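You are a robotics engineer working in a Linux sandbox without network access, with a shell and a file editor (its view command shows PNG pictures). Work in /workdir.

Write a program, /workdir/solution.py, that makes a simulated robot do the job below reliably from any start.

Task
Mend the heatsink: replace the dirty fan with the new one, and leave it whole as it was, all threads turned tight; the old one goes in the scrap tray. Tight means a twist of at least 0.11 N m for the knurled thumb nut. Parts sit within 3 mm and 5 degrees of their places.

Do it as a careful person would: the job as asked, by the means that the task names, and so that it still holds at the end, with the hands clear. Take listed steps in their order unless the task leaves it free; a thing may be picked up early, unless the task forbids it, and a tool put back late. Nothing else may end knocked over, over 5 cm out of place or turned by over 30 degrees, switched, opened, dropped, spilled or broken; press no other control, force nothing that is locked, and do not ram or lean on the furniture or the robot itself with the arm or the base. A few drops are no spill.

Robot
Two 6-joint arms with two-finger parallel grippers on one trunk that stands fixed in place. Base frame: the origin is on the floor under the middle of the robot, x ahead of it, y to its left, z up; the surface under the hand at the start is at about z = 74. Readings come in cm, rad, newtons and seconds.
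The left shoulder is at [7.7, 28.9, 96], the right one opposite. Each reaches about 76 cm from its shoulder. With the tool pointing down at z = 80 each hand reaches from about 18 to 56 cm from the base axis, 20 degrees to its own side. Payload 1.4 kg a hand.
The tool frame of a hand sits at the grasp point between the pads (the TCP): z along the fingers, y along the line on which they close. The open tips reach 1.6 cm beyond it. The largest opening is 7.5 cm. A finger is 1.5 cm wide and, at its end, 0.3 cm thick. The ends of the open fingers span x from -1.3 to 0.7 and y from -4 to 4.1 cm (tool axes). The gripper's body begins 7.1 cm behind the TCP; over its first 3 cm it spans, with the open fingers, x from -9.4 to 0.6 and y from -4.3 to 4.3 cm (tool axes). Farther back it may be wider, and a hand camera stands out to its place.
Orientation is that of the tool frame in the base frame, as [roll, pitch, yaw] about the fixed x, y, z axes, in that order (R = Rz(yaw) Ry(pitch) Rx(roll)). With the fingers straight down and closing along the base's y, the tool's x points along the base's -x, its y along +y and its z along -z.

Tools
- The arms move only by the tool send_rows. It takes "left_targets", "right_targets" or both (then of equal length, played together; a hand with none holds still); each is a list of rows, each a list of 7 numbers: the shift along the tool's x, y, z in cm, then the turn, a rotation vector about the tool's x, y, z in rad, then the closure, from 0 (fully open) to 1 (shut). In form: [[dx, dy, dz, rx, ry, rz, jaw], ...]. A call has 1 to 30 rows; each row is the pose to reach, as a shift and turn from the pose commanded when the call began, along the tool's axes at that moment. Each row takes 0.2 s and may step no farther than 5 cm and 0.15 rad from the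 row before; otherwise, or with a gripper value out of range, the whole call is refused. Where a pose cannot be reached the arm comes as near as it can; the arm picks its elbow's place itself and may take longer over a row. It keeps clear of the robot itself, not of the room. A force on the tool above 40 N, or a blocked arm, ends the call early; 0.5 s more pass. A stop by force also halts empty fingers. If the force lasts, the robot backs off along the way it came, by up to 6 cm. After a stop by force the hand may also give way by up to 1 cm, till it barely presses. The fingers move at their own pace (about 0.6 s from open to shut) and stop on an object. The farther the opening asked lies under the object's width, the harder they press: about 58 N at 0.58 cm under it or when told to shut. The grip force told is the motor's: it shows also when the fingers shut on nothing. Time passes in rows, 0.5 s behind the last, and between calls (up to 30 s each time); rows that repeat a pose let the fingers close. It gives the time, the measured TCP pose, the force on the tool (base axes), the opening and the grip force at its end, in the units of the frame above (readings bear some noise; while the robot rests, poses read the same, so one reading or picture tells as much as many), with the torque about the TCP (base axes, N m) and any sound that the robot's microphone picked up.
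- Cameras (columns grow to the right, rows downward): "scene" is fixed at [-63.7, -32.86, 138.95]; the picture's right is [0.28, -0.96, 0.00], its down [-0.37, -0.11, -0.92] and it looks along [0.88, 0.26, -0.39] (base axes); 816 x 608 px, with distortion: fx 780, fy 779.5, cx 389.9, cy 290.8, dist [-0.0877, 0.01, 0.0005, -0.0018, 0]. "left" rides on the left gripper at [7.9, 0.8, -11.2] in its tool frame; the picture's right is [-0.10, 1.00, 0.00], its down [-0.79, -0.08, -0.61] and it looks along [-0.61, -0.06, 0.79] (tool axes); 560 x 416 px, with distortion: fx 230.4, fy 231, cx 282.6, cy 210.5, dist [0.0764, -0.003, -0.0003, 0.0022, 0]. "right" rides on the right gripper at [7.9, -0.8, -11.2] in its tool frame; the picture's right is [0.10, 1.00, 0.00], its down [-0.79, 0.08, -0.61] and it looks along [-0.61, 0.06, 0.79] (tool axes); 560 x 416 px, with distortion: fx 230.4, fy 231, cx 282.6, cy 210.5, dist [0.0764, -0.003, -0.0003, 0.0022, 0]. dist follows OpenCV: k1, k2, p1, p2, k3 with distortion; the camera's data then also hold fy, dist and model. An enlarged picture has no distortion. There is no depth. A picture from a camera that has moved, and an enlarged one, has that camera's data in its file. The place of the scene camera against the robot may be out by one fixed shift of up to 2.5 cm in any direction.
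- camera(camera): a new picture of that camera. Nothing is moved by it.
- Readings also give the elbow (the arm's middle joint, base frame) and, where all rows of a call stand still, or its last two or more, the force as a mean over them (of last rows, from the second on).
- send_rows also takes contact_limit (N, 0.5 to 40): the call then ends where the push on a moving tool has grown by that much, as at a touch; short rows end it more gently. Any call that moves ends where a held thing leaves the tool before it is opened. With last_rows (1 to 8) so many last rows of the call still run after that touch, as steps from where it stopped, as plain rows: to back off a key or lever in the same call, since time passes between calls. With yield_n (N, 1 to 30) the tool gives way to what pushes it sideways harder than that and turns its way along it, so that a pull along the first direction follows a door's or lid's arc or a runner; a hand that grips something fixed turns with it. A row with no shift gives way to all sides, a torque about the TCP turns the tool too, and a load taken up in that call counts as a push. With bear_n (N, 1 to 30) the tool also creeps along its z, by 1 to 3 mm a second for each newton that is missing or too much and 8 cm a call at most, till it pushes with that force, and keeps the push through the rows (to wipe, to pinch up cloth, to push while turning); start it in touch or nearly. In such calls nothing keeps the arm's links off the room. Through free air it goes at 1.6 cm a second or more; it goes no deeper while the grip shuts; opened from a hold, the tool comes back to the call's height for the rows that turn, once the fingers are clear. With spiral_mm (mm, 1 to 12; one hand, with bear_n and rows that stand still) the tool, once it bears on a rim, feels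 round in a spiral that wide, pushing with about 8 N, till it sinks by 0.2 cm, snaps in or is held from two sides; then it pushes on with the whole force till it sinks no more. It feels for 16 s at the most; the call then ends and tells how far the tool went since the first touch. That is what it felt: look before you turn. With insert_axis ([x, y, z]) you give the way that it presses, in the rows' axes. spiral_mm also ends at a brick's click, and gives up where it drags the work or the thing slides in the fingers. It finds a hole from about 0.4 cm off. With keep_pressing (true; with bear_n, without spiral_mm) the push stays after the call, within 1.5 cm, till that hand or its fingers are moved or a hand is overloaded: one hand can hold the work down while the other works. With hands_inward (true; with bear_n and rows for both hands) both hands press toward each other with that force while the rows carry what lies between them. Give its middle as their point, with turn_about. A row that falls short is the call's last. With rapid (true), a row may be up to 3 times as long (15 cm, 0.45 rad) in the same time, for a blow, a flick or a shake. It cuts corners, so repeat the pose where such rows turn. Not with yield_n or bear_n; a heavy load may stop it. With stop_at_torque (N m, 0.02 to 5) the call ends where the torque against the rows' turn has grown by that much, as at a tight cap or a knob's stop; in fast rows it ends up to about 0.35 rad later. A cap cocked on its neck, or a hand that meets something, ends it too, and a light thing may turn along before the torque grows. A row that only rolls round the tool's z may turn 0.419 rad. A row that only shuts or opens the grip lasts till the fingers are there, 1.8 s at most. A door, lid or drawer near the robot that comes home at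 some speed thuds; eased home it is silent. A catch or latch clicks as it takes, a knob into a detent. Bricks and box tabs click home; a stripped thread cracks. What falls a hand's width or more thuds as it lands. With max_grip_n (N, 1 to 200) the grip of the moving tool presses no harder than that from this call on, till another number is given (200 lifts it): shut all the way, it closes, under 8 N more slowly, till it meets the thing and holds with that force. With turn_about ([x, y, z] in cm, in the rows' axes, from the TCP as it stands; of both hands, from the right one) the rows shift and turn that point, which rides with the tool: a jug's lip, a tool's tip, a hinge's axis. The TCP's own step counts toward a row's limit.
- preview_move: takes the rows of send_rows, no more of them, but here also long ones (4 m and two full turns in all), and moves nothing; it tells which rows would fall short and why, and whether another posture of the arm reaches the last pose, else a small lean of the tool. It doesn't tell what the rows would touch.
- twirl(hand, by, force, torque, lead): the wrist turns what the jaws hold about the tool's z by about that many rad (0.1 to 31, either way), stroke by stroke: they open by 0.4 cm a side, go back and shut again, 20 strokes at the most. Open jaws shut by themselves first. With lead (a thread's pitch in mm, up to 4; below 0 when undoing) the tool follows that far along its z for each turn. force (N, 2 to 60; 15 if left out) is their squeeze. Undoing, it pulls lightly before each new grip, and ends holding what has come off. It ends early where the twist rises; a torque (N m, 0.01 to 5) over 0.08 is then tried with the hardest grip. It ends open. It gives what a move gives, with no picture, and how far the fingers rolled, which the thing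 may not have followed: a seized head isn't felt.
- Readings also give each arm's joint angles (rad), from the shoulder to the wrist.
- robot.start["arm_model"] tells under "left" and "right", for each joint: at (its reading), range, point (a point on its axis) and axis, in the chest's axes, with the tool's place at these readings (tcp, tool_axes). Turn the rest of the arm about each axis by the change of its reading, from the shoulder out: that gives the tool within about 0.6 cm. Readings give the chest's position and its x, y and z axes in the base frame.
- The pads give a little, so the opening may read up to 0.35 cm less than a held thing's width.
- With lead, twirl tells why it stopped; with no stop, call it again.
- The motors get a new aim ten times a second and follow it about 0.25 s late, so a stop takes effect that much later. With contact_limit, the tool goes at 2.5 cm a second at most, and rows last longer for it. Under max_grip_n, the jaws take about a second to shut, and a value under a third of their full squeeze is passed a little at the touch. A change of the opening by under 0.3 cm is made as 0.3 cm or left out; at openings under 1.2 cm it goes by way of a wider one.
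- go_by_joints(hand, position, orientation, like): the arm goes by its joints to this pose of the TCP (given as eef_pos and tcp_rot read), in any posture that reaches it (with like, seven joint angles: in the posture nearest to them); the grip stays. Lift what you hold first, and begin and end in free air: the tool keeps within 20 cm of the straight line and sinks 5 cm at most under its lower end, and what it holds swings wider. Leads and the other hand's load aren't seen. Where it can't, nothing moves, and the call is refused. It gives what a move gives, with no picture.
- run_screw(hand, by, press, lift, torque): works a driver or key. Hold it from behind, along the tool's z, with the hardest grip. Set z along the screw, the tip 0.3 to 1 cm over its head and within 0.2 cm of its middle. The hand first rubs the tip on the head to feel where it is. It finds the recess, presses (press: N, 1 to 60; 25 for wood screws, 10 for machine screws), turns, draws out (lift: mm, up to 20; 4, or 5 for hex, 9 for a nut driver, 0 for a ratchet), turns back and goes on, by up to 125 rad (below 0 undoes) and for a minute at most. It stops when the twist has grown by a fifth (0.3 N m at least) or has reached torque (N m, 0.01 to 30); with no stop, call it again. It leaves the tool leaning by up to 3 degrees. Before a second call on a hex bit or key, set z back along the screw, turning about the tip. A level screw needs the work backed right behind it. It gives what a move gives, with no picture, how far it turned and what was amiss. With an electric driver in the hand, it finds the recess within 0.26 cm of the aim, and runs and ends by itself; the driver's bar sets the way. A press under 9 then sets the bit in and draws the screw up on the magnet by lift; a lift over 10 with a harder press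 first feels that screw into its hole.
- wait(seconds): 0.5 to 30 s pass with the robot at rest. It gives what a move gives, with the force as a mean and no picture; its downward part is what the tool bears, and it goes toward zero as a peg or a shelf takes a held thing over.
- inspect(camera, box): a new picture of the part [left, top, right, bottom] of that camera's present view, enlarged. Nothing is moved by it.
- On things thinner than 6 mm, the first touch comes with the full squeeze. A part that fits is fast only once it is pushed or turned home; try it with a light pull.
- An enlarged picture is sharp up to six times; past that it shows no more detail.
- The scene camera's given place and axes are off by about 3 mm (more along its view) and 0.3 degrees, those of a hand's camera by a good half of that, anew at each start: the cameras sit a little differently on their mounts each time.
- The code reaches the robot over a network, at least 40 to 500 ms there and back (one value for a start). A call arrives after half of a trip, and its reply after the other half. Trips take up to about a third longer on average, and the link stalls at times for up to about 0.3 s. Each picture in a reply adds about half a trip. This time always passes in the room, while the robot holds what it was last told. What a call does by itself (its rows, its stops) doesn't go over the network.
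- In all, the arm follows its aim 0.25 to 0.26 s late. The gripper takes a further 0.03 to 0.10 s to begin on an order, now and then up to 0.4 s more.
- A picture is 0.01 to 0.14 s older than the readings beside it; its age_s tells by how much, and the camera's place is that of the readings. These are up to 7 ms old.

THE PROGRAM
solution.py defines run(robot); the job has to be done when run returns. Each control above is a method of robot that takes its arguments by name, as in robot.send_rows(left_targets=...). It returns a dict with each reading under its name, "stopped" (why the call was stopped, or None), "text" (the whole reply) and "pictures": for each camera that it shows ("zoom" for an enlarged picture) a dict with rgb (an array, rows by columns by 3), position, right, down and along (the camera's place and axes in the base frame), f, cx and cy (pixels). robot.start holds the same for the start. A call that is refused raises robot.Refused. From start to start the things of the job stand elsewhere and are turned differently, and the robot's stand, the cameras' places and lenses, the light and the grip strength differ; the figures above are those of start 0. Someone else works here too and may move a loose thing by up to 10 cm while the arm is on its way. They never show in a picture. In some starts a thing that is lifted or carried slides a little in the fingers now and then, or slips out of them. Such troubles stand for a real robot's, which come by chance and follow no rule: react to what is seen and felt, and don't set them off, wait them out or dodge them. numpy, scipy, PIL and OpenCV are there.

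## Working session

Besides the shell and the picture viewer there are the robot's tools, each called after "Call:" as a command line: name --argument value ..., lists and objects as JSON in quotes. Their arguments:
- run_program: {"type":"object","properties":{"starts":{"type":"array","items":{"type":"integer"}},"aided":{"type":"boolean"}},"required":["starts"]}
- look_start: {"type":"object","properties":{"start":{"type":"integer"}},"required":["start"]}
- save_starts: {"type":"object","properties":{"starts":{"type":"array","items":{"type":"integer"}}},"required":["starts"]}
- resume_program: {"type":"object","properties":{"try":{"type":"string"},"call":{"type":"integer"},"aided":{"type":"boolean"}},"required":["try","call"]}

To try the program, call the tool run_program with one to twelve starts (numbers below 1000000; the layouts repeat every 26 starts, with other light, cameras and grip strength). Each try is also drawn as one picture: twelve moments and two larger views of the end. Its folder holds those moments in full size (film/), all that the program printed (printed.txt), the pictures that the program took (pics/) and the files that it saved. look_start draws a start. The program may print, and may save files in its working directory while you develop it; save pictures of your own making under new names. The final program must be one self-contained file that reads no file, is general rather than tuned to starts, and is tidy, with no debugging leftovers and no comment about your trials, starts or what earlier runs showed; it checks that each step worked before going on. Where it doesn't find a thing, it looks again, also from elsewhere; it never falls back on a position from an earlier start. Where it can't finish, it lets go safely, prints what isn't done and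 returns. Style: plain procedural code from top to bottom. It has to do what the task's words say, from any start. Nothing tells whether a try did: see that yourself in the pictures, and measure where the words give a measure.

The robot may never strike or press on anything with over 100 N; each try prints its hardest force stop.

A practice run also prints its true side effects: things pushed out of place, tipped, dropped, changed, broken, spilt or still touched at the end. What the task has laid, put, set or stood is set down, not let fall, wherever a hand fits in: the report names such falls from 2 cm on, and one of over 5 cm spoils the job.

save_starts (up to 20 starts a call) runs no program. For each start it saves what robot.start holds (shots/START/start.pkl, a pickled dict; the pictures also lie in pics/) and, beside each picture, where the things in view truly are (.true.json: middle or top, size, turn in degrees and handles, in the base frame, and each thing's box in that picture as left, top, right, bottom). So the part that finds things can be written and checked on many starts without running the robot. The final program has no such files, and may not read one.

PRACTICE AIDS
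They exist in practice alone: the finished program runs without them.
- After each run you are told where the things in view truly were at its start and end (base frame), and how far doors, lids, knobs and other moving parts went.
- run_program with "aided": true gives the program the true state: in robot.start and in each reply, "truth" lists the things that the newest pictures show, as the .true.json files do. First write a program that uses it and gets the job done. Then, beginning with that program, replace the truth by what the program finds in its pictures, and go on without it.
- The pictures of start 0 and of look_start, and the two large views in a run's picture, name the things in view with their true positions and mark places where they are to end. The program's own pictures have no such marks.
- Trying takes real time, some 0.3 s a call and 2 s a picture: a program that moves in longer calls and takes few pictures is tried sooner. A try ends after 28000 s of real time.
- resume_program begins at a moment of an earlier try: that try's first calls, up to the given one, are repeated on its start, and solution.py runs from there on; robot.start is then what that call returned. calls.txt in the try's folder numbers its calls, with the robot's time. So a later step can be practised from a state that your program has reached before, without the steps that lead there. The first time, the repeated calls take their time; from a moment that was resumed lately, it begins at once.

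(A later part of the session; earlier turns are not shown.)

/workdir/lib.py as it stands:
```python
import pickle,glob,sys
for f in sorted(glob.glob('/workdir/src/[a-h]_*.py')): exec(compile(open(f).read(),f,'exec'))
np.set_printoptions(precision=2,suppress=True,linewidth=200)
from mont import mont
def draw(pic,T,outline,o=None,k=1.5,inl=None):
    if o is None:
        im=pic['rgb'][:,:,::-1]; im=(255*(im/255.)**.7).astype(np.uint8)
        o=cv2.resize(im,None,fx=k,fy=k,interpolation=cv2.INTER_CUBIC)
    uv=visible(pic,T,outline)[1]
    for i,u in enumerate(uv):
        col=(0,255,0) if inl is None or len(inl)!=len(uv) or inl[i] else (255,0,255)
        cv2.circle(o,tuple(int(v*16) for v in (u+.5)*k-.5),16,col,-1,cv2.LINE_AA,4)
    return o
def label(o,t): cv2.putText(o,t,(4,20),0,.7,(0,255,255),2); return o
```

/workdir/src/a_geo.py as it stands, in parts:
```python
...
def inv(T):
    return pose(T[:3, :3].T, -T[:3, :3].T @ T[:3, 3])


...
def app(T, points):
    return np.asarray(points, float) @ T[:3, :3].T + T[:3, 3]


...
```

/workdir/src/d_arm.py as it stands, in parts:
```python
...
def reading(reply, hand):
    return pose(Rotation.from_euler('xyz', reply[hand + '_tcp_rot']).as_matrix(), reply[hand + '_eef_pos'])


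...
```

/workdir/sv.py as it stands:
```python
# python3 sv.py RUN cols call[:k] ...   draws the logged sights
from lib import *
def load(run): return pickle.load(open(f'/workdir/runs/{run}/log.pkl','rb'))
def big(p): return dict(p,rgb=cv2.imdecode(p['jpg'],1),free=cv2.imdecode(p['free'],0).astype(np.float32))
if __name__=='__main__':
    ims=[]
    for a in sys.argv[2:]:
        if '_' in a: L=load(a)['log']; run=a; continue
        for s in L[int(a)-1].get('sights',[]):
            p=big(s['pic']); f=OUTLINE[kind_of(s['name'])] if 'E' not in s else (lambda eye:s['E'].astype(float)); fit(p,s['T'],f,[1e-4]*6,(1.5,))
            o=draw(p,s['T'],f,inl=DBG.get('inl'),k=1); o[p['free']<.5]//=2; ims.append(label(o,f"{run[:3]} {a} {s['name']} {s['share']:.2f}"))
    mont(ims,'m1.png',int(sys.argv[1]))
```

```bash
cd /workdir; cat > t4.py <<'E'
from sv import *
# finger height at the filter and guard grasps
for run in sorted(glob.glob('runs/029*')):
    L=load(run[5:])['log']; out=[]
    for i,l in enumerate(L):
        if l['kw'].get('max_grip_n')==25:
            h='left' if 'left_targets' in l['kw'] else 'right'
            j=max(k for k in range(i) if any(s['name']!='sink' for s in L[k].get('sights',[]))); s=L[j]['sights'][-1]
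            if s['name'] not in('filter','guard'): continue
            k=max(k for k in range(j+1) if h+'_tcp_rot' in L[k]['r'])
            off=s['tool']@inv(reading(L[k]['r'],h))
            z=[app(inv(s['T'])@off@reading(L[m]['r'],h),[(0.7,y,1.58) for y in(-3,3)])[:,2]*10 for m in (i-1,i)]
            out.append('%s %d %s%s o%.2f'%(s['name'][0],i+1,z[0].round(1),z[1].round(1),l['r'][h+'_opening']))
    print(run[-3:],' | '.join(out[:2]))
E
python3 t4.py
```

```text
104 g 246 [2.3 2.1][2.3 2.3] o5.55 | f 269 [1.7 1.6][1.  0.7] o5.94
106 
108 g 246 [1.9 1.9][0.7 0.8] o5.58 | f 268 [2.3 2.2][0.7 0.3] o5.92
110 g 256 [2.5 2.4][2.3 2.5] o5.56 | f 279 [1.5 1.4][1.1 1.2] o5.92
115 g 249 [1.9 2. ][0.9 1.2] o5.59 | f 272 [0.1 0.2][3.1 3.1] o5.91
119 g 238 [3.  2.9][1.5 1.4] o5.55 | f 258 [3.3 3.3][-0.4 -0.5] o5.95
120 g 244 [1.6 1.7][3.7 3.6] o5.55 | f 267 [1.5 1.5][0.9 0.9] o5.93
122 g 247 [2.  2.1][1.2 1.2] o5.56 | f 270 [1.9 1.8][2.8 2.8] o5.89
126 g 244 [2.8 2.5][1.2 1.1] o5.59 | f 273 [2.8 2.7][2.8 2.7] o5.92
129 g 262 [1.9 2. ][1.  1.2] o5.59 | f 282 [2.3 2.5][-1.7 -1.7] o5.96
```

```bash
cd /workdir && ls && wc -l src/* && cat mk.sh && cat src/a_geo.py src/b_models.py
```

```text
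G.pkl
ba1.pkl
calls.py
det1.py
ed.py
fits.pkl
geo0.py
geo1.py
geo2.py
geo3.py
geo4.py
geo5.py
lib.py
m1.png
m2.png
mk.sh
mont.py
notes.py
old
oor.py
pics
plans.py
pv.py
rs.py
runs
shots
solution.py
src
start0
sv.py
t1.py
t2.py
t3.py
t4.py
t5.py
t6.py
t7.py
t8.py
t9.py
v2.pkl
v3.pkl
views.pkl
vis.py
   83 src/a_geo.py
  115 src/b_models.py
  164 src/c_vision.py
  292 src/d_arm.py
  219 src/e_look.py
  258 src/f_parts.py
  173 src/g_nuts.py
   71 src/h_job.py
   60 src/z_dev.py
 1435 total
cat src/[a-h]_*.py src/z_dev.py > solution.py; python3 -c "import solution"
"""Replaces the dirty fan of a heatsink. Lengths are in cm; poses are 4 x 4 matrices."""
import cv2
import numpy as np
from scipy.spatial.transform import Rotation

rad = np.radians
TABLE = 74.0
HANDS = ('left', 'right')


# ---------------------------------------------------------------- poses

def pose(R=np.eye(3), p=(0, 0, 0)):
    T = np.eye(4)
    T[:3, :3], T[:3, 3] = R, p
    return T


def inv(T):
    return pose(T[:3, :3].T, -T[:3, :3].T @ T[:3, 3])


def rotv(v):
    return cv2.Rodrigues(np.array(v, float))[0]


def logr(R):
    return Rotation.from_matrix(R).as_rotvec()


def rz(degrees):
    return rotv([0, 0, rad(degrees)])


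def spin(degrees):
    return pose(rz(degrees))


def app(T, points):
    return np.asarray(points, float) @ T[:3, :3].T + T[:3, 3]


def diff(A, B):
    """Shift and turn, in base axes, that lead from pose B to pose A."""
    return np.r_[A[:3, 3] - B[:3, 3], logr(A[:3, :3] @ B[:3, :3].T)]


def shift(T, step):
    return pose(rotv(step[3:]) @ T[:3, :3], T[:3, 3] + step[:3])


def up(T, z):
    return pose(T[:3, :3], T[:3, 3] + [0, 0, z])


def norm(v):
    return float(np.linalg.norm(v))


def unit(v):
    return v / (np.linalg.norm(v, axis=-1, keepdims=True) + 1e-12)


def wrap(degrees, period=360):
    return (degrees + period / 2) % period - period / 2


def yaw_of(T):
    return np.degrees(np.arctan2(T[1, 0], T[0, 0]))


def lean_of(T):
    return np.degrees(np.arccos(np.clip(T[2, 2], -1, 1)))


def rigid(axes, place):
    u, _, v = np.linalg.svd(np.array(axes).T)
    return pose(u @ v, place)


def corners(a, b, high, low=0):
    return np.array([(x, y, z) for x in (-a, a) for y in (-b, b) for z in (low, high)], float)


# ---------------------------------------------------------------- outlines of the things
# An outline has one row per edge point: place, direction of the edge, outward direction, and
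# polarity (1: brighter outside, -1: darker outside, 0: either) and, for a wire, its radius.
# It depends on the eye's place.


def line(a, b, outward, polarity, n, wire=0):
    a, b = np.array(a, float), np.array(b, float)
    places = a + (b - a) * (np.arange(n)[:, None] + 0.5) / n
    return np.c_[places, np.tile(np.r_[unit(b - a), outward, polarity, wire], (n, 1))]


def circle(centre, radius, polarity, n, wire=0):
    a = (np.arange(n) + 0.5) * 2 * np.pi / n
    c, s = np.cos(a), np.sin(a)
    outward = np.c_[c, s, 0 * a]
    return np.c_[centre + radius * outward, -s, c, 0 * a, outward, np.tile((polarity, wire), (n, 1))]


def rod(eye, core, radius):
    """Both flanks of a round rod that runs along the given core."""
    side = unit(np.cross(core[:, 3:6], eye - core[:, :3]))
    return np.vstack([np.c_[core[:, :3] + s * radius * side, core[:, 3:6], s * side, core[:, 9:]]
                      for s in (-1, 1)])


def block(eye, a, b, low, high, polarity, n):
    """The level edges that bound a box against its background."""
    edges = []
    for x, y in ((1, 0), (-1, 0), (0, 1), (0, -1)):
        outward, along = np.array([x, y, 0]), np.array([y, x, 0]) * (np.array([a, b, 0]) - 0.4)
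        middle = outward * [a, b, 0]
        middle = middle + [0, 0, low if (eye - middle) @ outward > 0 else high]
        edges.append(line(middle - along, middle + along, outward, polarity, n))
    return np.vstack(edges)


def holes(height, radius, polarity, n, wire=0):
    return [circle((x, y, height), radius, polarity, n, wire) for x in (-2.5, 2.5) for y in (-2.5, 2.5)]


def facing(eye, edges):
    return ((eye - edges[:, :3]) * edges[:, 6:9]).sum(1) > 0


def sink_outline(eye):
    """The edges of the base plate that the fins, the pipes and the stack leave in view."""
    edges = block(eye, 7.993, 6.491, 0.394, 1.0, 1, 50)
    for a, b, high in ((4.2, 4.0, 6.0), (6.0, 2.8, 4.5), (3.5, 3.5, 11.3)):
        near, far = ((np.array(c) - edges[:, :3]) / (eye - edges[:, :3] + 1e-9) for c in ((-a, -b, 1), (a, b, high)))
        edges = edges[np.maximum(near, far).min(1) < np.maximum(np.minimum(near, far).max(1), 0)]
    return edges


def rest_outline(eye):
    return block(eye, 4.5, 9, 0.1, 0.3, 1, 80)


def tray_outline(eye):
    """From close by, the inner rim of a near wall stands in for its foot, which may be out of view."""
    outer, inner = block(eye, 6.5, 6, 0.3, 3.5, 1, 60), block(eye, 6.2, 5.7, 3.5, 3.5, 0, 60)
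    return np.where((facing(eye, outer) & (norm(eye) < 24))[:, None], inner, outer)


def fan_outline(eye):
    return np.vstack([block(eye, 3, 3, 0, 2.51, 0, 20), circle((0, 0, 2.51), 2.84, 0, 60),
                      circle((0, 0, 2.437), 1.125, -1, 24), *holes(2.51, 0.225, 1, 12)])


def filter_outline(eye):
    bars = [line(rz(a) @ (0.3, 0.1 * s, 0.62), rz(a) @ (2.5, 0.1 * s, 0.62), rz(a) @ (0, s, 0), 1, 6)
            for a in (0, 90, 180, 270) for s in (-1, 1)]
    return np.vstack([block(eye, 3, 3, 0, 0.71, 1, 24), circle((0, 0, 0.62), 2.683, -1, 48),
                      *bars, *holes(0.71, 0.225, 1, 8)])


def guard_outline(eye):
    rings = [circle((0, 0, 0.735), radius, 0, n, 0.077)
             for radius, n in ((0.597, 16), (1.147, 24), (1.697, 32), (2.247, 32), (2.738, 32))]
    spokes = [line((0.5 * x, 0.5 * y, 0.59), (1.7 * x, 1.7 * y, 0.59), (x, -y, 0), 0, 12, 0.077)
              for x in (-1, 1) for y in (-1, 1)]
    eyelets = np.vstack(holes(0.168, 0.46, 0, 16))
    eyelets[facing(eye, eyelets), 2] = 0.02
    return np.vstack([*rings, *spokes, eyelets, *holes(0.168, 0.227, 0, 10)])


def nut_outline(eye):
    top, under, rim = circle((0, 0, 1.945), 0.905, 0, 64), circle((0, 0, 1.0), 0.903, 0, 64), circle((0, 0, 2.04), 0.83, 0, 48)
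    flanks = rod(eye, line((0, 0, 1.1), (0, 0, 1.85), (0, 0, 0), 0, 8), 0.92)
    return np.vstack([top[~facing(eye, top)], under[facing(eye, under)], rim[facing(eye, rim)], flanks])


FINGER = np.array([[-4.005, 0.118, -2.648], [-1.639, -0.029, 0.071], [-0.369, -0.059, 1.304],
                   [0.616, -0.031, 1.401], [0.776, 0.115, 1.49], [0.771, 0.644, -1.435], [0.788, 1.99, -4.686]])


def finger_outline(opening):
    edges = []
    for s in (-1, 1):
        P = (FINGER + [0, opening / 2, 0]) * [1, s, 1]
        for a, side, n in ((0, -1, 16), (1, -1, 10), (2, -1, 8), (4, 1, 16), (5, 1, 20)):
            trim = (P[a + 1] - P[a]) * 0.06
            edges.append(line(P[a] + trim, P[a + 1] - trim, (0, side * s, 0), 1, n))
    return np.vstack(edges)


OUTLINE = {'sink': sink_outline, 'rest': rest_outline, 'tray': tray_outline, 'new fan': fan_outline,
           'dirty fan': fan_outline, 'filter': filter_outline, 'guard': guard_outline, 'nut': nut_outline}
SIZE = {'sink': (8, 6.5, 1), 'rest': (4.5, 9, 1.2), 'tray': (6.5, 6, 3.5), 'new fan': (3, 3, 2.5),
        'dirty fan': (3, 3, 2.5), 'filter': (3, 3, 0.7), 'guard': (3, 3, 0.8), 'nut': (0.9, 0.9, 2)}
TURNS = {'sink': 180, 'rest': 180, 'tray': 180, 'new fan': 90, 'dirty fan': 90, 'filter': 90, 'guard': 90, 'nut': 1}
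# Where a thing shows its colour (half sides and height), and the bounds of its blue-to-red ratio.
TINT = {'sink': (7.3, 5.8, 1, 0.55, 1.7), 'rest': (3.5, 6, 0.3, 0.8, 1.7), 'tray': (3, 3, 1.5, 0, 0.45),
        'new fan': (2.2, 2.2, 2.5, 1.5, 99), 'dirty fan': (2.2, 2.2, 2.5, 0, 1.1)}
```

```bash
cd /workdir && cat src/c_vision.py
```

```text
# ---------------------------------------------------------------- finding outlines in pictures
# A picture carries 'camera', the camera's pose in the base frame, and 'free', a mask of the pixels
# that the robot's own hand does not cover.

def project(picture, points):
    X = app(inv(picture['camera']), points)
    z = np.maximum(X[..., 2], 0.5)
    x, y = X[..., 0] / z, X[..., 1] / z
    if 'dist' in picture:
        k1, k2, p1, p2, _ = picture['dist']
        r = np.minimum(x * x + y * y, 4)
        k = 1 + k1 * r + k2 * r * r
        x, y = x * k + 2 * p1 * x * y + p2 * (r + 2 * x * x), y * k + p1 * (r + 2 * y * y) + 2 * p2 * x * y
    return np.stack([picture['cx'] + picture['f'] * x, picture['cy'] + picture.get('fy', picture['f']) * y], -1) - 0.5


def sample(image, uv):
    uv = uv.astype(np.float32)
    return cv2.remap(image, uv[..., 0], uv[..., 1], cv2.INTER_LINEAR, borderMode=cv2.BORDER_CONSTANT)


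def cover(picture, solids):
    """A copy of the picture in which the convex solids (lists of points) count as covered."""
    free = picture.get('free', np.ones(picture['rgb'].shape[:2], np.float32)).copy()
    free[:4], free[-4:], free[:, :4], free[:, -4:] = 0, 0, 0, 0
    for points in solids:
        uv = np.clip(project(picture, points), -1e4, 1e4).astype(np.int32)
        cv2.fillConvexPoly(free, cv2.convexHull(uv), 0)
    return dict(picture, free=free)


def shrunk(picture, k):
    """An undistorted picture at k times its size."""
    M, size = np.float32([[k, 0, (k - 1) / 2], [0, k, (k - 1) / 2]]), tuple(int(k * n) for n in picture['free'].shape[::-1])
    return dict(picture, rgb=cv2.warpAffine(cv2.GaussianBlur(picture['rgb'], (0, 0), 0.35 / k), M, size),
                free=cv2.warpAffine(picture['free'], M, size), **{key: k * picture[key] for key in ('f', 'cx', 'cy')})


def visible(picture, T, outline):
    """The outline's points that show: base-frame places, pixels, pixel normals and kinds."""
    E = outline(app(inv(T), picture['camera'][:3, 3]))
    places = app(T, E[:, :3])
    uv = project(picture, places)
    along, outward = (project(picture, app(T, E[:, :3] + 0.01 * E[:, k:k + 3])) - uv for k in (3, 6))
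    normals = unit(along)[:, ::-1] * [-1, 1]
    normals *= np.where((normals * outward).sum(1) < 0, -1, 1)[:, None]
    keep = sample(picture['free'], uv[None])[0] > 0.99
    return places[keep], uv[keep], normals[keep], E[keep, 9:], keep


def nearest_edges(image, uv, normals, polarity, width, reach):
    """For each point, how many pixels along its normal the best edge lies, and whether there is one.
    A wire is a pair of opposite edges, width pixels to either side."""
    steps = np.arange(-reach - 1, reach + 1.01, 0.5)
    along = (normals[:, ::-1] * [-1, 1])[:, None]
    changes = []
    for side in (-1, 1):
        rays = uv[:, None] + normals[:, None] * (steps + side * width[:, None])[..., None]
        profile = sum(sample(image, rays + k * along) for k in (-2, -1, 0, 1, 2)) / 5
        changes.append(profile[:, 2:] - profile[:, :-2])
    pair = (changes[0] * changes[1]).mean(2) * np.where(width > 0, -1, 1)[:, None]
    slope = np.where(polarity[:, None] == 0, np.sqrt(np.maximum(pair, -0.3 * pair)), changes[0].mean(2) * polarity[:, None])
    peaks = (slope[:, 1:-1] >= slope[:, :-2]) & (slope[:, 1:-1] > slope[:, 2:])
    merit = np.where(peaks, slope[:, 1:-1], 0) * np.exp(-0.5 * (steps[2:-2] / (reach + 0.5)) ** 2)
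    row, best = np.arange(len(uv)), merit.argmax(1) + 1
    a, b, c = slope[row, best - 1], slope[row, best], slope[row, best + 1]
    offset = steps[best + 1] + np.clip(0.25 * (a - c) / np.minimum(a - 2 * b + c, -1e-6), -0.5, 0.5)
    return offset, (merit.max(1) > 0) & (b > 1.2 + 0.015 * profile[row, best + 1].mean(1))


def fit(picture, T, outline, spread, reaches=(8, 6, 4, 3, 2, 2, 1.5)):
    """Draws pose T onto the picture's edges; spread is how far it may be off (cm and rad, base axes).
    Gives the pose, the share of outline points that lie on an edge, and the fit's information matrix."""
    image = cv2.GaussianBlur(picture['rgb'].astype(np.float32), (0, 0), 0.8)
    first, stiffness = T, np.diag(0.5 / np.array(spread) ** 2)
    for reach in reaches:
        places, uv, normals, kinds, keep = visible(picture, T, outline)
        if len(uv) < 30:
            return first, 0.0, np.zeros((6, 6))
        widths = kinds[:, 1] * picture['f'] / app(inv(picture['camera']), places)[:, 2]
        offset, found = nearest_edges(image, uv, normals, kinds[:, 0], widths, reach)
        pull = np.stack([((project(picture, places + 1e-4 * e) - uv) * normals).sum(1) * 1e4 for e in np.eye(3)], 1)
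        J = np.c_[pull, np.cross(places - T[:3, 3], pull)]
        step = np.zeros(6)
        for width in (0.5, 0.35, 0.25, 0.2):
            weight = found / (1 + ((offset - J @ step) / max(width * reach, 0.6)) ** 2) ** 2
            information = (J.T * weight) @ J
            step = np.linalg.solve(information + stiffness, (J.T * weight) @ offset + stiffness @ diff(first, T))
        T = shift(T, step)
    DBG.update(keep=keep, q=uv + normals * offset[:, None], n=normals, J=J, inl=found & (abs(offset - J @ step) < 0.8), uv=uv)
    return T, float((found & (abs(offset - J @ step) < 0.8)).mean()), information


def from_above(picture, centre, radius, cell):
    """The picture redrawn on the level square round centre (rows along x), and which cells it shows."""
    steps = np.arange(-round(radius / cell), round(radius / cell) + 1) * cell
    ground = centre + np.stack(np.meshgrid(steps, steps, [0], indexing='ij'), -1)[:, :, 0]
    uv = project(picture, ground)
    blur = 0.4 * cell * picture['f'] / norm(picture['camera'][:3, 3] - centre)
    image = cv2.GaussianBlur(picture['rgb'].astype(np.float32), (0, 0), max(blur, 0.5))
    ahead = app(inv(picture['camera']), ground)[..., 2] > 2
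    return sample(image, uv), (sample(picture['free'], uv) > 0.99) & ahead


def search(picture, guesses, outline, size, radius, count=4):
    """Slides each guessed pose up to radius over the level; gives the poses that meet most edges."""
    cell = max(size[:2]) / 22
    half = int((np.hypot(*size[:2]) + size[2] * 1.5) / cell)
    centre, eye = app(guesses[0], (0, 0, size[2])), picture['camera'][:3, 3]
    image, shown = from_above(picture, centre, radius + half * cell, cell)
    image = np.log(image + 25)
    gx, gy = (cv2.Sobel(image, cv2.CV_32F, 1 - k, k) / 8 for k in (1, 0))
    field = np.dstack([(gx * gx - gy * gy).mean(2), 2 * (gx * gy).mean(2)])
    field /= np.linalg.norm(field, axis=2, keepdims=True) + 0.02 ** 2
    field = cv2.GaussianBlur(field * cv2.erode(np.float32(shown), np.ones((3, 3)))[..., None], (0, 0), 1.0)
    found = []
    for T in guesses:
        E = outline(app(inv(T), eye))
        a, b = (app(T, E[:, :3] + 0.01 * k * E[:, 3:6]) - eye for k in (0, 1))
        a, b = ((eye + p * ((centre[2] - eye[2]) / p[:, 2:]) - centre)[:, :2] / cell for p in (a, b))
        angle = 2 * np.arctan2(*(b - a).T[::-1])
        template = np.zeros((2 * half + 1, 2 * half + 1, 2), np.float32)
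        np.add.at(template, tuple(np.clip(np.round(a).astype(int) + half, 0, 2 * half).T),
                  -np.c_[np.cos(angle), np.sin(angle)] / len(E))
        score = cv2.matchTemplate(field, template, cv2.TM_CCORR)
        i, j = np.nonzero(score >= cv2.dilate(score, np.ones((9, 9))))
        for k in np.argsort(-score[i, j])[:count]:
            step = (np.array([i[k], j[k]]) - (len(score) - 1) / 2) * cell
            found.append((score[i[k], j[k]], shift(T, np.r_[step, 0, 0, 0, 0])))
    found.sort(key=lambda item: -item[0])
    DBG['scores'] = [s for s, _ in found[:count]]
    return [T for _, T in found[:count]]


def has_tint(picture, T, kind):
    if kind not in TINT:
        return True
    a, b, z, low, high = TINT[kind]
    uv = project(picture, app(T, corners(a, b, z, z)))[None]
    colours = sample(cv2.blur(picture['rgb'], (3, 3)), uv)[0][sample(picture['free'], uv)[0] > 0.99] + 3.0
    return len(colours) == 0 or low < np.median(colours[:, 2] / colours[:, 0]) < high


def detect(picture, kind, guesses, radius, spread, count=4):
    """The best fit of a thing within radius of the guessed poses: pose, share and information."""
    outline, best = OUTLINE[kind], (guesses[0], 0.0, None)
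    scale = picture['f'] * max(SIZE[kind][:2]) / norm(picture['camera'][:3, 3] - guesses[0][:3, 3])
    reaches = [max(r * np.clip(scale / 140, 0.5, 1.6), 2) for r in (10, 8, 6, 4, 3, 2, 1)] + [1.5]
    for T in search(picture, guesses, outline, SIZE[kind], radius, count):
        result = fit(picture, T, outline, spread, reaches)
        if result[1] > best[1] and visible(picture, result[0], outline)[4].mean() > 0.45 and has_tint(picture, result[0], kind):
            best = result
    return best


def turned(T, kind, span=None):
    """Pose T at turns about its axis: all that look different, or those within span degrees."""
    step = 4 if kind == 'guard' else 6
    if span is None:
        return [T @ spin(a) for a in np.arange(0, TURNS[kind], step)]
    return [T @ spin(a) for a in step * np.arange(-(span // step), span // step + 1) if abs(a) < TURNS[kind]]
DBG = {}
```

```bash
cd /workdir && cat src/d_arm.py
```

```text
# ---------------------------------------------------------------- the arms
# The arms are not where they read. A Kalman filter learns their errors, and the heatsink's place,
# from every picture of the heatsink's base plate.

S = {}
JOINTS = [0, 1, 3, 4, 5, 6]
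PER_ARM = 36


def reading(reply, hand):
    return pose(Rotation.from_euler('xyz', reply[hand + '_tcp_rot']).as_matrix(), reply[hand + '_eef_pos'])


def camera_pose(picture):
    return rigid([picture['right'], picture['down'], picture['along']], picture['position'])


def setup(robot):
    S.update(robot=robot, errors=np.zeros(2 * PER_ARM + 3), doubt=np.eye(2 * PER_ARM + 3), things={})
    for i, hand in enumerate(HANDS):
        lens, tool = robot.start['pictures'][hand], reading(robot.start, hand)
        mount = inv(tool) @ camera_pose(lens)
        S[hand] = dict(name=hand, model=robot.start['arm_model'][hand], lens=lens, given=mount, mount=mount,
                       columns=np.arange(PER_ARM) + i * PER_ARM, command=tool, adrift=True, width=7.5,
                       load=None, barred=[], looks=0, gauged=False, trained=False)
    note(robot.start)


def note(reply):
    for hand in HANDS:
        if hand + '_tcp_rot' in reply:
            S[hand].update(read=reading(reply, hand), joints=np.array(reply[hand + '_joint angles'])[JOINTS],
                           opening=reply[hand + '_opening'], twist=reply[hand + '_torque'][2])
    return reply


def call(control, **arguments):
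    return note(getattr(S['robot'], control)(**arguments))


def chain(arm, joints):
    """Tool pose, Jacobian, joint axes and points on them at these joint angles."""
    model, T, axes, points = arm['model'], pose(p=(0, 0, 96)), [], []
    for i, angle in zip(JOINTS, joints):
        axis, point = unit(np.array(model['axis'][i])), np.array(model['point'][i])
        axes.append(T[:3, :3] @ axis)
        points.append(app(T, point))
        R = rotv(axis * (angle - model['at'][i]))
        T = T @ pose(R, point - R @ point)
    T, axes, points = T @ rigid(model['tool_axes'], model['tcp']), np.array(axes), np.array(points)
    return T, np.vstack([np.cross(axes, T[:3, 3] - points).T, axes.T]), axes, points


def bearing(arm, place):
    d = place[:2] - np.array(arm['model']['point'][0][:2])
    return np.degrees(np.arctan2(d[1], d[0]))


def heading(arm, T):
    """The tool's turn about the vertical, counted from the side on which the wrist can reach it."""
    ahead = bearing(arm, T[:3, 3])
    return ahead + wrap(np.degrees(np.arctan2(-T[0, 1], T[1, 1])) - ahead)


def joints_for(arm, T):
    """Joint angles for tool pose T, and how far they keep from their stops (below 0: out of reach)."""
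    ahead, sense = bearing(arm, T[:3, 3]), arm['model']['axis'][0][2]
    joints = np.array([sense * rad(ahead), 0.6, 1.3, 1.2, 1.57, sense * rad(ahead - heading(arm, T))])
    low, high = np.array(arm['model']['range'])[JOINTS].T
    for _ in range(20):
        tool, J = chain(arm, joints)[:2]
        miss = diff(T, tool)
        if abs(miss).max() < 1e-3:
            return joints, min(((joints - low) * [1, 1, 0.6, 1, 1, 1]).min(),
                               ((high - joints) * [1, 1, 1, 2, 1, 1.5]).min())
        step = np.linalg.solve(J.T @ J + 1e-9 * np.eye(6), J.T @ miss)
        joints = joints + step * min(1, 0.4 / abs(step).max())
    return joints, -1.0


def lever(offset):
    """How a small shift and turn about a point moves a frame at this offset from it."""
    A = np.eye(6)
    A[:3, 3:] = np.cross(np.eye(3), offset).T
    return A


def sensitivity(arm, joints):
    """How the tool's pose depends on the errors: the joints' offsets, scales and sag, the arm's
    stand, the tool's seat, and a part that holds only near the present posture."""
    T, J, axes, points = chain(arm, joints)
    middle = [0.5, 0.7, 1.2, 1.3, 1.57, 0]
    sag = (np.cross(points[5] - points, [0, 0, -1.0]) * axes).sum(1)
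    F = np.zeros((6, len(S['errors'])))
    F[:, arm['columns']] = np.c_[J * rad(2), J * (joints - middle) * rad(0.2), J * sag * rad(0.06),
                                 lever(T[:3, 3] - [42, 0, 80]) * np.repeat([0.5, rad(0.5)], 3),
                                 np.kron(np.eye(2), T[:3, :3]) * np.repeat([0.05, rad(0.3)], 3),
                                 np.diag([0.1, 0.1, 0.06, rad(0.15), rad(0.15), rad(0.15)])]
    return F, J


def where(arm):
    """The tool's true pose as well as it is known, with the play in the shoulder."""
    F, J = sensitivity(arm, arm['joints'])
    lag = np.linalg.solve(J, diff(arm['command'], arm['read']))[0]
    return shift(arm['read'], F @ S['errors'] - J[:, 0] * rad(0.14) * np.tanh(lag / rad(0.1)))


def aim(arm, T, rounds=2):
    """The command that takes the tool to the true pose T."""
    command = T
    for _ in range(rounds):
        command = shift(T, -sensitivity(arm, joints_for(arm, command)[0])[0] @ S['errors'])
    return command


def learn(arm, seen, information):
    """Updates the errors and the heatsink's place from the pose in which the heatsink was seen.
    The other things were placed against the heatsink and follow it, unless it has really moved."""
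    sink, P = S['things']['sink'], S['doubt']
    miss = diff(seen, sink['pose'])
    H = -lever(sink['pose'][:3, 3] - where(arm)[:3, 3]) @ sensitivity(arm, arm['joints'])[0]
    H[[0, 1, 5], [-3, -2, -1]] = 1, 1, rad(3)
    noise = 0.5 * np.linalg.inv(information + 1e-3 * np.eye(6)) + np.diag([0.01] * 3 + [0.0005] * 3) ** 2
    surprise = miss @ np.linalg.solve(H @ P @ H.T + noise, miss)
    moved = arm['trained'] and (surprise > 40 or P[-1, -1] > 4)
    P[-3:, -3:] += np.eye(3) * (4 if moved else 1e-4)
    gain = P @ H.T @ np.linalg.inv(H @ P @ H.T + noise)
    S['errors'] += gain @ miss
    S['doubt'] = P - gain @ H @ P
    x, y, turn = S['errors'][-3:]
    middle = sink['pose'][:3, 3]
    change = pose(rz(3 * turn), middle + [x, y, 0]) @ pose(p=-middle)
    for thing in [sink] if moved else S['things'].values():
        if not thing['mounted']:
            thing['pose'] = change @ thing['pose']
    S['errors'][-3:] = 0
    DBG['learn'] = (miss, surprise)


def path(arm, A, B, step):
    """Poses from A to B, at most step cm and 0.14 rad apart, that keep the wrist off its stop."""
    a, b = heading(arm, A), heading(arm, B)
    level = rz(-a) @ A[:3, :3]
    lean, way = logr(rz(-b) @ B[:3, :3] @ level.T), B[:3, 3] - A[:3, 3]
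    n = int(max(norm(way) / step, norm(lean + [0, 0, rad(b - a)]) / 0.14)) + 1
    return [pose(rz(a + (b - a) * s) @ rotv(lean * s) @ level, A[:3, 3] + way * s) for s in np.arange(1, n + 1) / n]


def send(arm, commands, step=3.0, **options):
    """Runs the arm through the commands; raises RuntimeError if it is stopped or falls short."""
    commands = [C for A, B in zip([arm['command']] + commands, commands) for C in path(arm, A, B, step)]
    while commands:
        batch, commands, before = commands[:30], commands[30:], arm['joints']
        rows = [inv(arm['command']) @ C for C in batch]
        rows = [np.r_[R[:3, 3], logr(R[:3, :3]), 1 - arm['width'] / 7.5].tolist() for R in rows]
        reply = call('send_rows', **{arm['name'] + '_targets': rows}, **options)
        arm['command'] = batch[-1]
        local, fade = arm['columns'][-6:], np.exp(-0.03 - norm(arm['joints'] - before))
        S['errors'][local] *= fade
        S['doubt'][local] *= fade
        S['doubt'][:, local] *= fade
        S['doubt'][local, local] += 1 - fade ** 2
        trouble = reply['stopped'] or next((key for key in reply if 'out of reach' in key), None)
        if trouble:
            arm['barred'].append((batch + commands)[-1])
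            arm.update(command=arm['read'], adrift=True)
            raise RuntimeError(trouble)


def move(arm, T, step=0.4):
    send(arm, [aim(arm, T)], step)


def jaws(arm, width, force=200):
    arm['width'] = width
    send(arm, [arm['command']], max_grip_n=force)


def settle(arm, T, tolerance):
    """Takes out what the joints' friction leaves of the way to T."""
    for _ in range(4):
        miss = diff(T, where(arm))
        if norm(miss[:3]) > 1.2:
            raise RuntimeError('the hand is held up')
        if norm(miss[:2]) < tolerance and abs(miss[2]) < 1.5 * tolerance:
            return
        send(arm, [shift(arm['command'], 0.8 * miss)] * 2)


# ---------------------------------------------------------------- getting about

def place_of(name):
    thing = S['things'][name]
    return S['things']['sink']['pose'] @ thing['pose'] if thing['mounted'] else thing['pose']


def kind_of(name):
    return 'nut' if 'nut' in name else name


def solid(name, T, margin=0.0):
    a, b, high = SIZE[kind_of(name)]
    return app(T, corners(a + margin, b + margin, high + margin, -margin))


def pinch(point, yaw, tilt):
    """The tool leaning by tilt degrees, with the lowest corners of its fingers level with the point."""
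    t = rad(tilt)
    low = max(1.58 * np.cos(t) + 0.7 * np.sin(t), 1.5 * np.cos(t) - 0.45 * np.sin(t))
    return pose(rz(yaw) @ rotv([0, -t, 0]) @ np.diag([-1.0, 1, -1]), point + rz(yaw) @ [-0.12 - 0.01 * tilt, 0, low])


def hand_points(width):
    """Points on the fingers, the gripper's body and the camera, in the tool's frame."""
    fingers = ((0.7, 1.55, 0.3), (-0.45, 1.45, 0.3), (0.7, 0, 0.4), (-1.65, 0, 0.4), (0.7, -2.2, 1),
               (-3.6, -2.2, 1), (0.7, -4.7, 2), (-3, -4.7, 2), (-6.2, -4.7, 2))
    camera = ((3.5, -12), (6.2, -12.3), (9.6, -9.7), (11.3, -11.9))
    return np.array([(x, s * (width / 2 + thick), z) for s in (-1, 1) for x, z, thick in fingers]
                    + [(x, y, z) for x in (-9.4, -7, -4.4, -2, 0.6) for y in (-4.6, -2.3, 0, 2.3, 4.6) for z in (-7.1, -11)]
                    + [(x, y, z) for x, z in camera for y in (-3, 0, 3)])


def rise_needed(T, points, skip=(), gap=0.8):
    """How much higher than T the points must be to clear the things and the robot's shelf by gap.
    The robot itself keeps the bulk of the wrist farther from the shelf than that."""
    points, shelf, need = app(T, points), pose(p=(0, 0, TABLE)), 0.0
    boxes = [(points, shelf, (15, 45, 12)), (app(T, corners(6.3, 4.3, -10, -13) - [5.7, 0, 0]), shelf, (16.7, 45, 14.5))]
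    for name, thing in S['things'].items():
        if name not in skip and not thing['mounted'] and name not in (S['left']['load'], S['right']['load']):
            sizes = [(8, 6.5, 1), (6, 4.2, 5.8), (3.4, 3.4, 11.6)] if name == 'sink' else [SIZE[kind_of(name)]]
            level = pose(rz(yaw_of(thing['pose'])), thing['pose'][:3, 3])
            boxes += [(points, level, size) for size in sizes]
    for places, frame, (a, b, high) in boxes:
        local = app(inv(frame), places)
        over = (abs(local[:, 0]) < a + gap) & (abs(local[:, 1]) < b + gap)
        if over.any():
            need = max(need, high + gap - local[over, 2].min())
    return need


def effort(arm, T, width, skip=(), rise=0.0):
    """The cost of working at T and up to rise above it; 30 or more: it collides or is out of reach."""
    command = aim(arm, T, 1)
    margin = min(joints_for(arm, up(command, z))[1] for z in {0.0, rise})
    hit = rise_needed(T, hand_points(width), skip)
    barred = any(norm(diff(command, B) * [1, 1, 0.3, 6, 6, 6]) < 3.5 for B in arm['barred'])
    return (100 * (margin < 0.08) + 30 * (hit > 0) + 10 * hit + 50 * barred + 10 * max(0, 0.45 - margin)
            + abs(heading(arm, T) - bearing(arm, T[:3, 3])) / 150)


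def eased(arm, T):
    """T, leaned outward as far as it takes to keep the wrist off its stop."""
    outward = rz(bearing(arm, T[:3, 3])) @ [0, -1, 0]
    leaning = (shift(T, np.r_[0, 0, 0, rad(a) * outward]) for a in range(0, 41, 4))
    return next((L for L in leaning if joints_for(arm, L)[1] > 0.1), T)


def go(arm, T, width=None):
    """Goes up, over whatever is in the way, and down to T."""
    start = where(arm)
    points = hand_points(max(arm['opening'], width or 0))
    if arm['load']:
        points = np.vstack([points, solid(arm['load'], arm['held'])])
    way = [start] + path(arm, start, T, 1.5)
    z = np.array([X[2, 3] + rise_needed(X, points, gap=1.5) for X in way])
    z = np.max([z, np.r_[z[1:], 0], np.r_[0, z[:-1]]], 0)
    z = np.minimum(np.maximum.accumulate(z), np.maximum.accumulate(z[::-1])[::-1])
    commands = [eased(arm, aim(arm, up(X, height - X[2, 3]))) for X, height in zip(way, z)]
    if z[0] > start[2, 3] + 0.3 or arm['adrift']:
        send(arm, commands[:1], 1.0)
    if arm['adrift']:
        call('go_by_joints', hand=arm['name'], position=commands[0][:3, 3].tolist(),
             orientation=Rotation.from_matrix(commands[0][:3, :3]).as_euler('xyz').tolist(),
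             like=np.insert(arm['joints'], 2, 0).tolist())
        arm['adrift'] = False
    if width is not None:
        arm['width'] = width
    send(arm, commands[1:] + [eased(arm, aim(arm, T))], 1.8)


def park(arm):
    home = pinch(np.array([27, 37 if arm['name'] == 'left' else -37, TABLE + 26]), 0, 0)
    if norm(diff(where(arm), home)[:3]) > 4:
        go(arm, home)


def travel(arm, T, width=None):
    park(S['left' if arm['name'] == 'right' else 'right'])
    go(arm, T, width)
```

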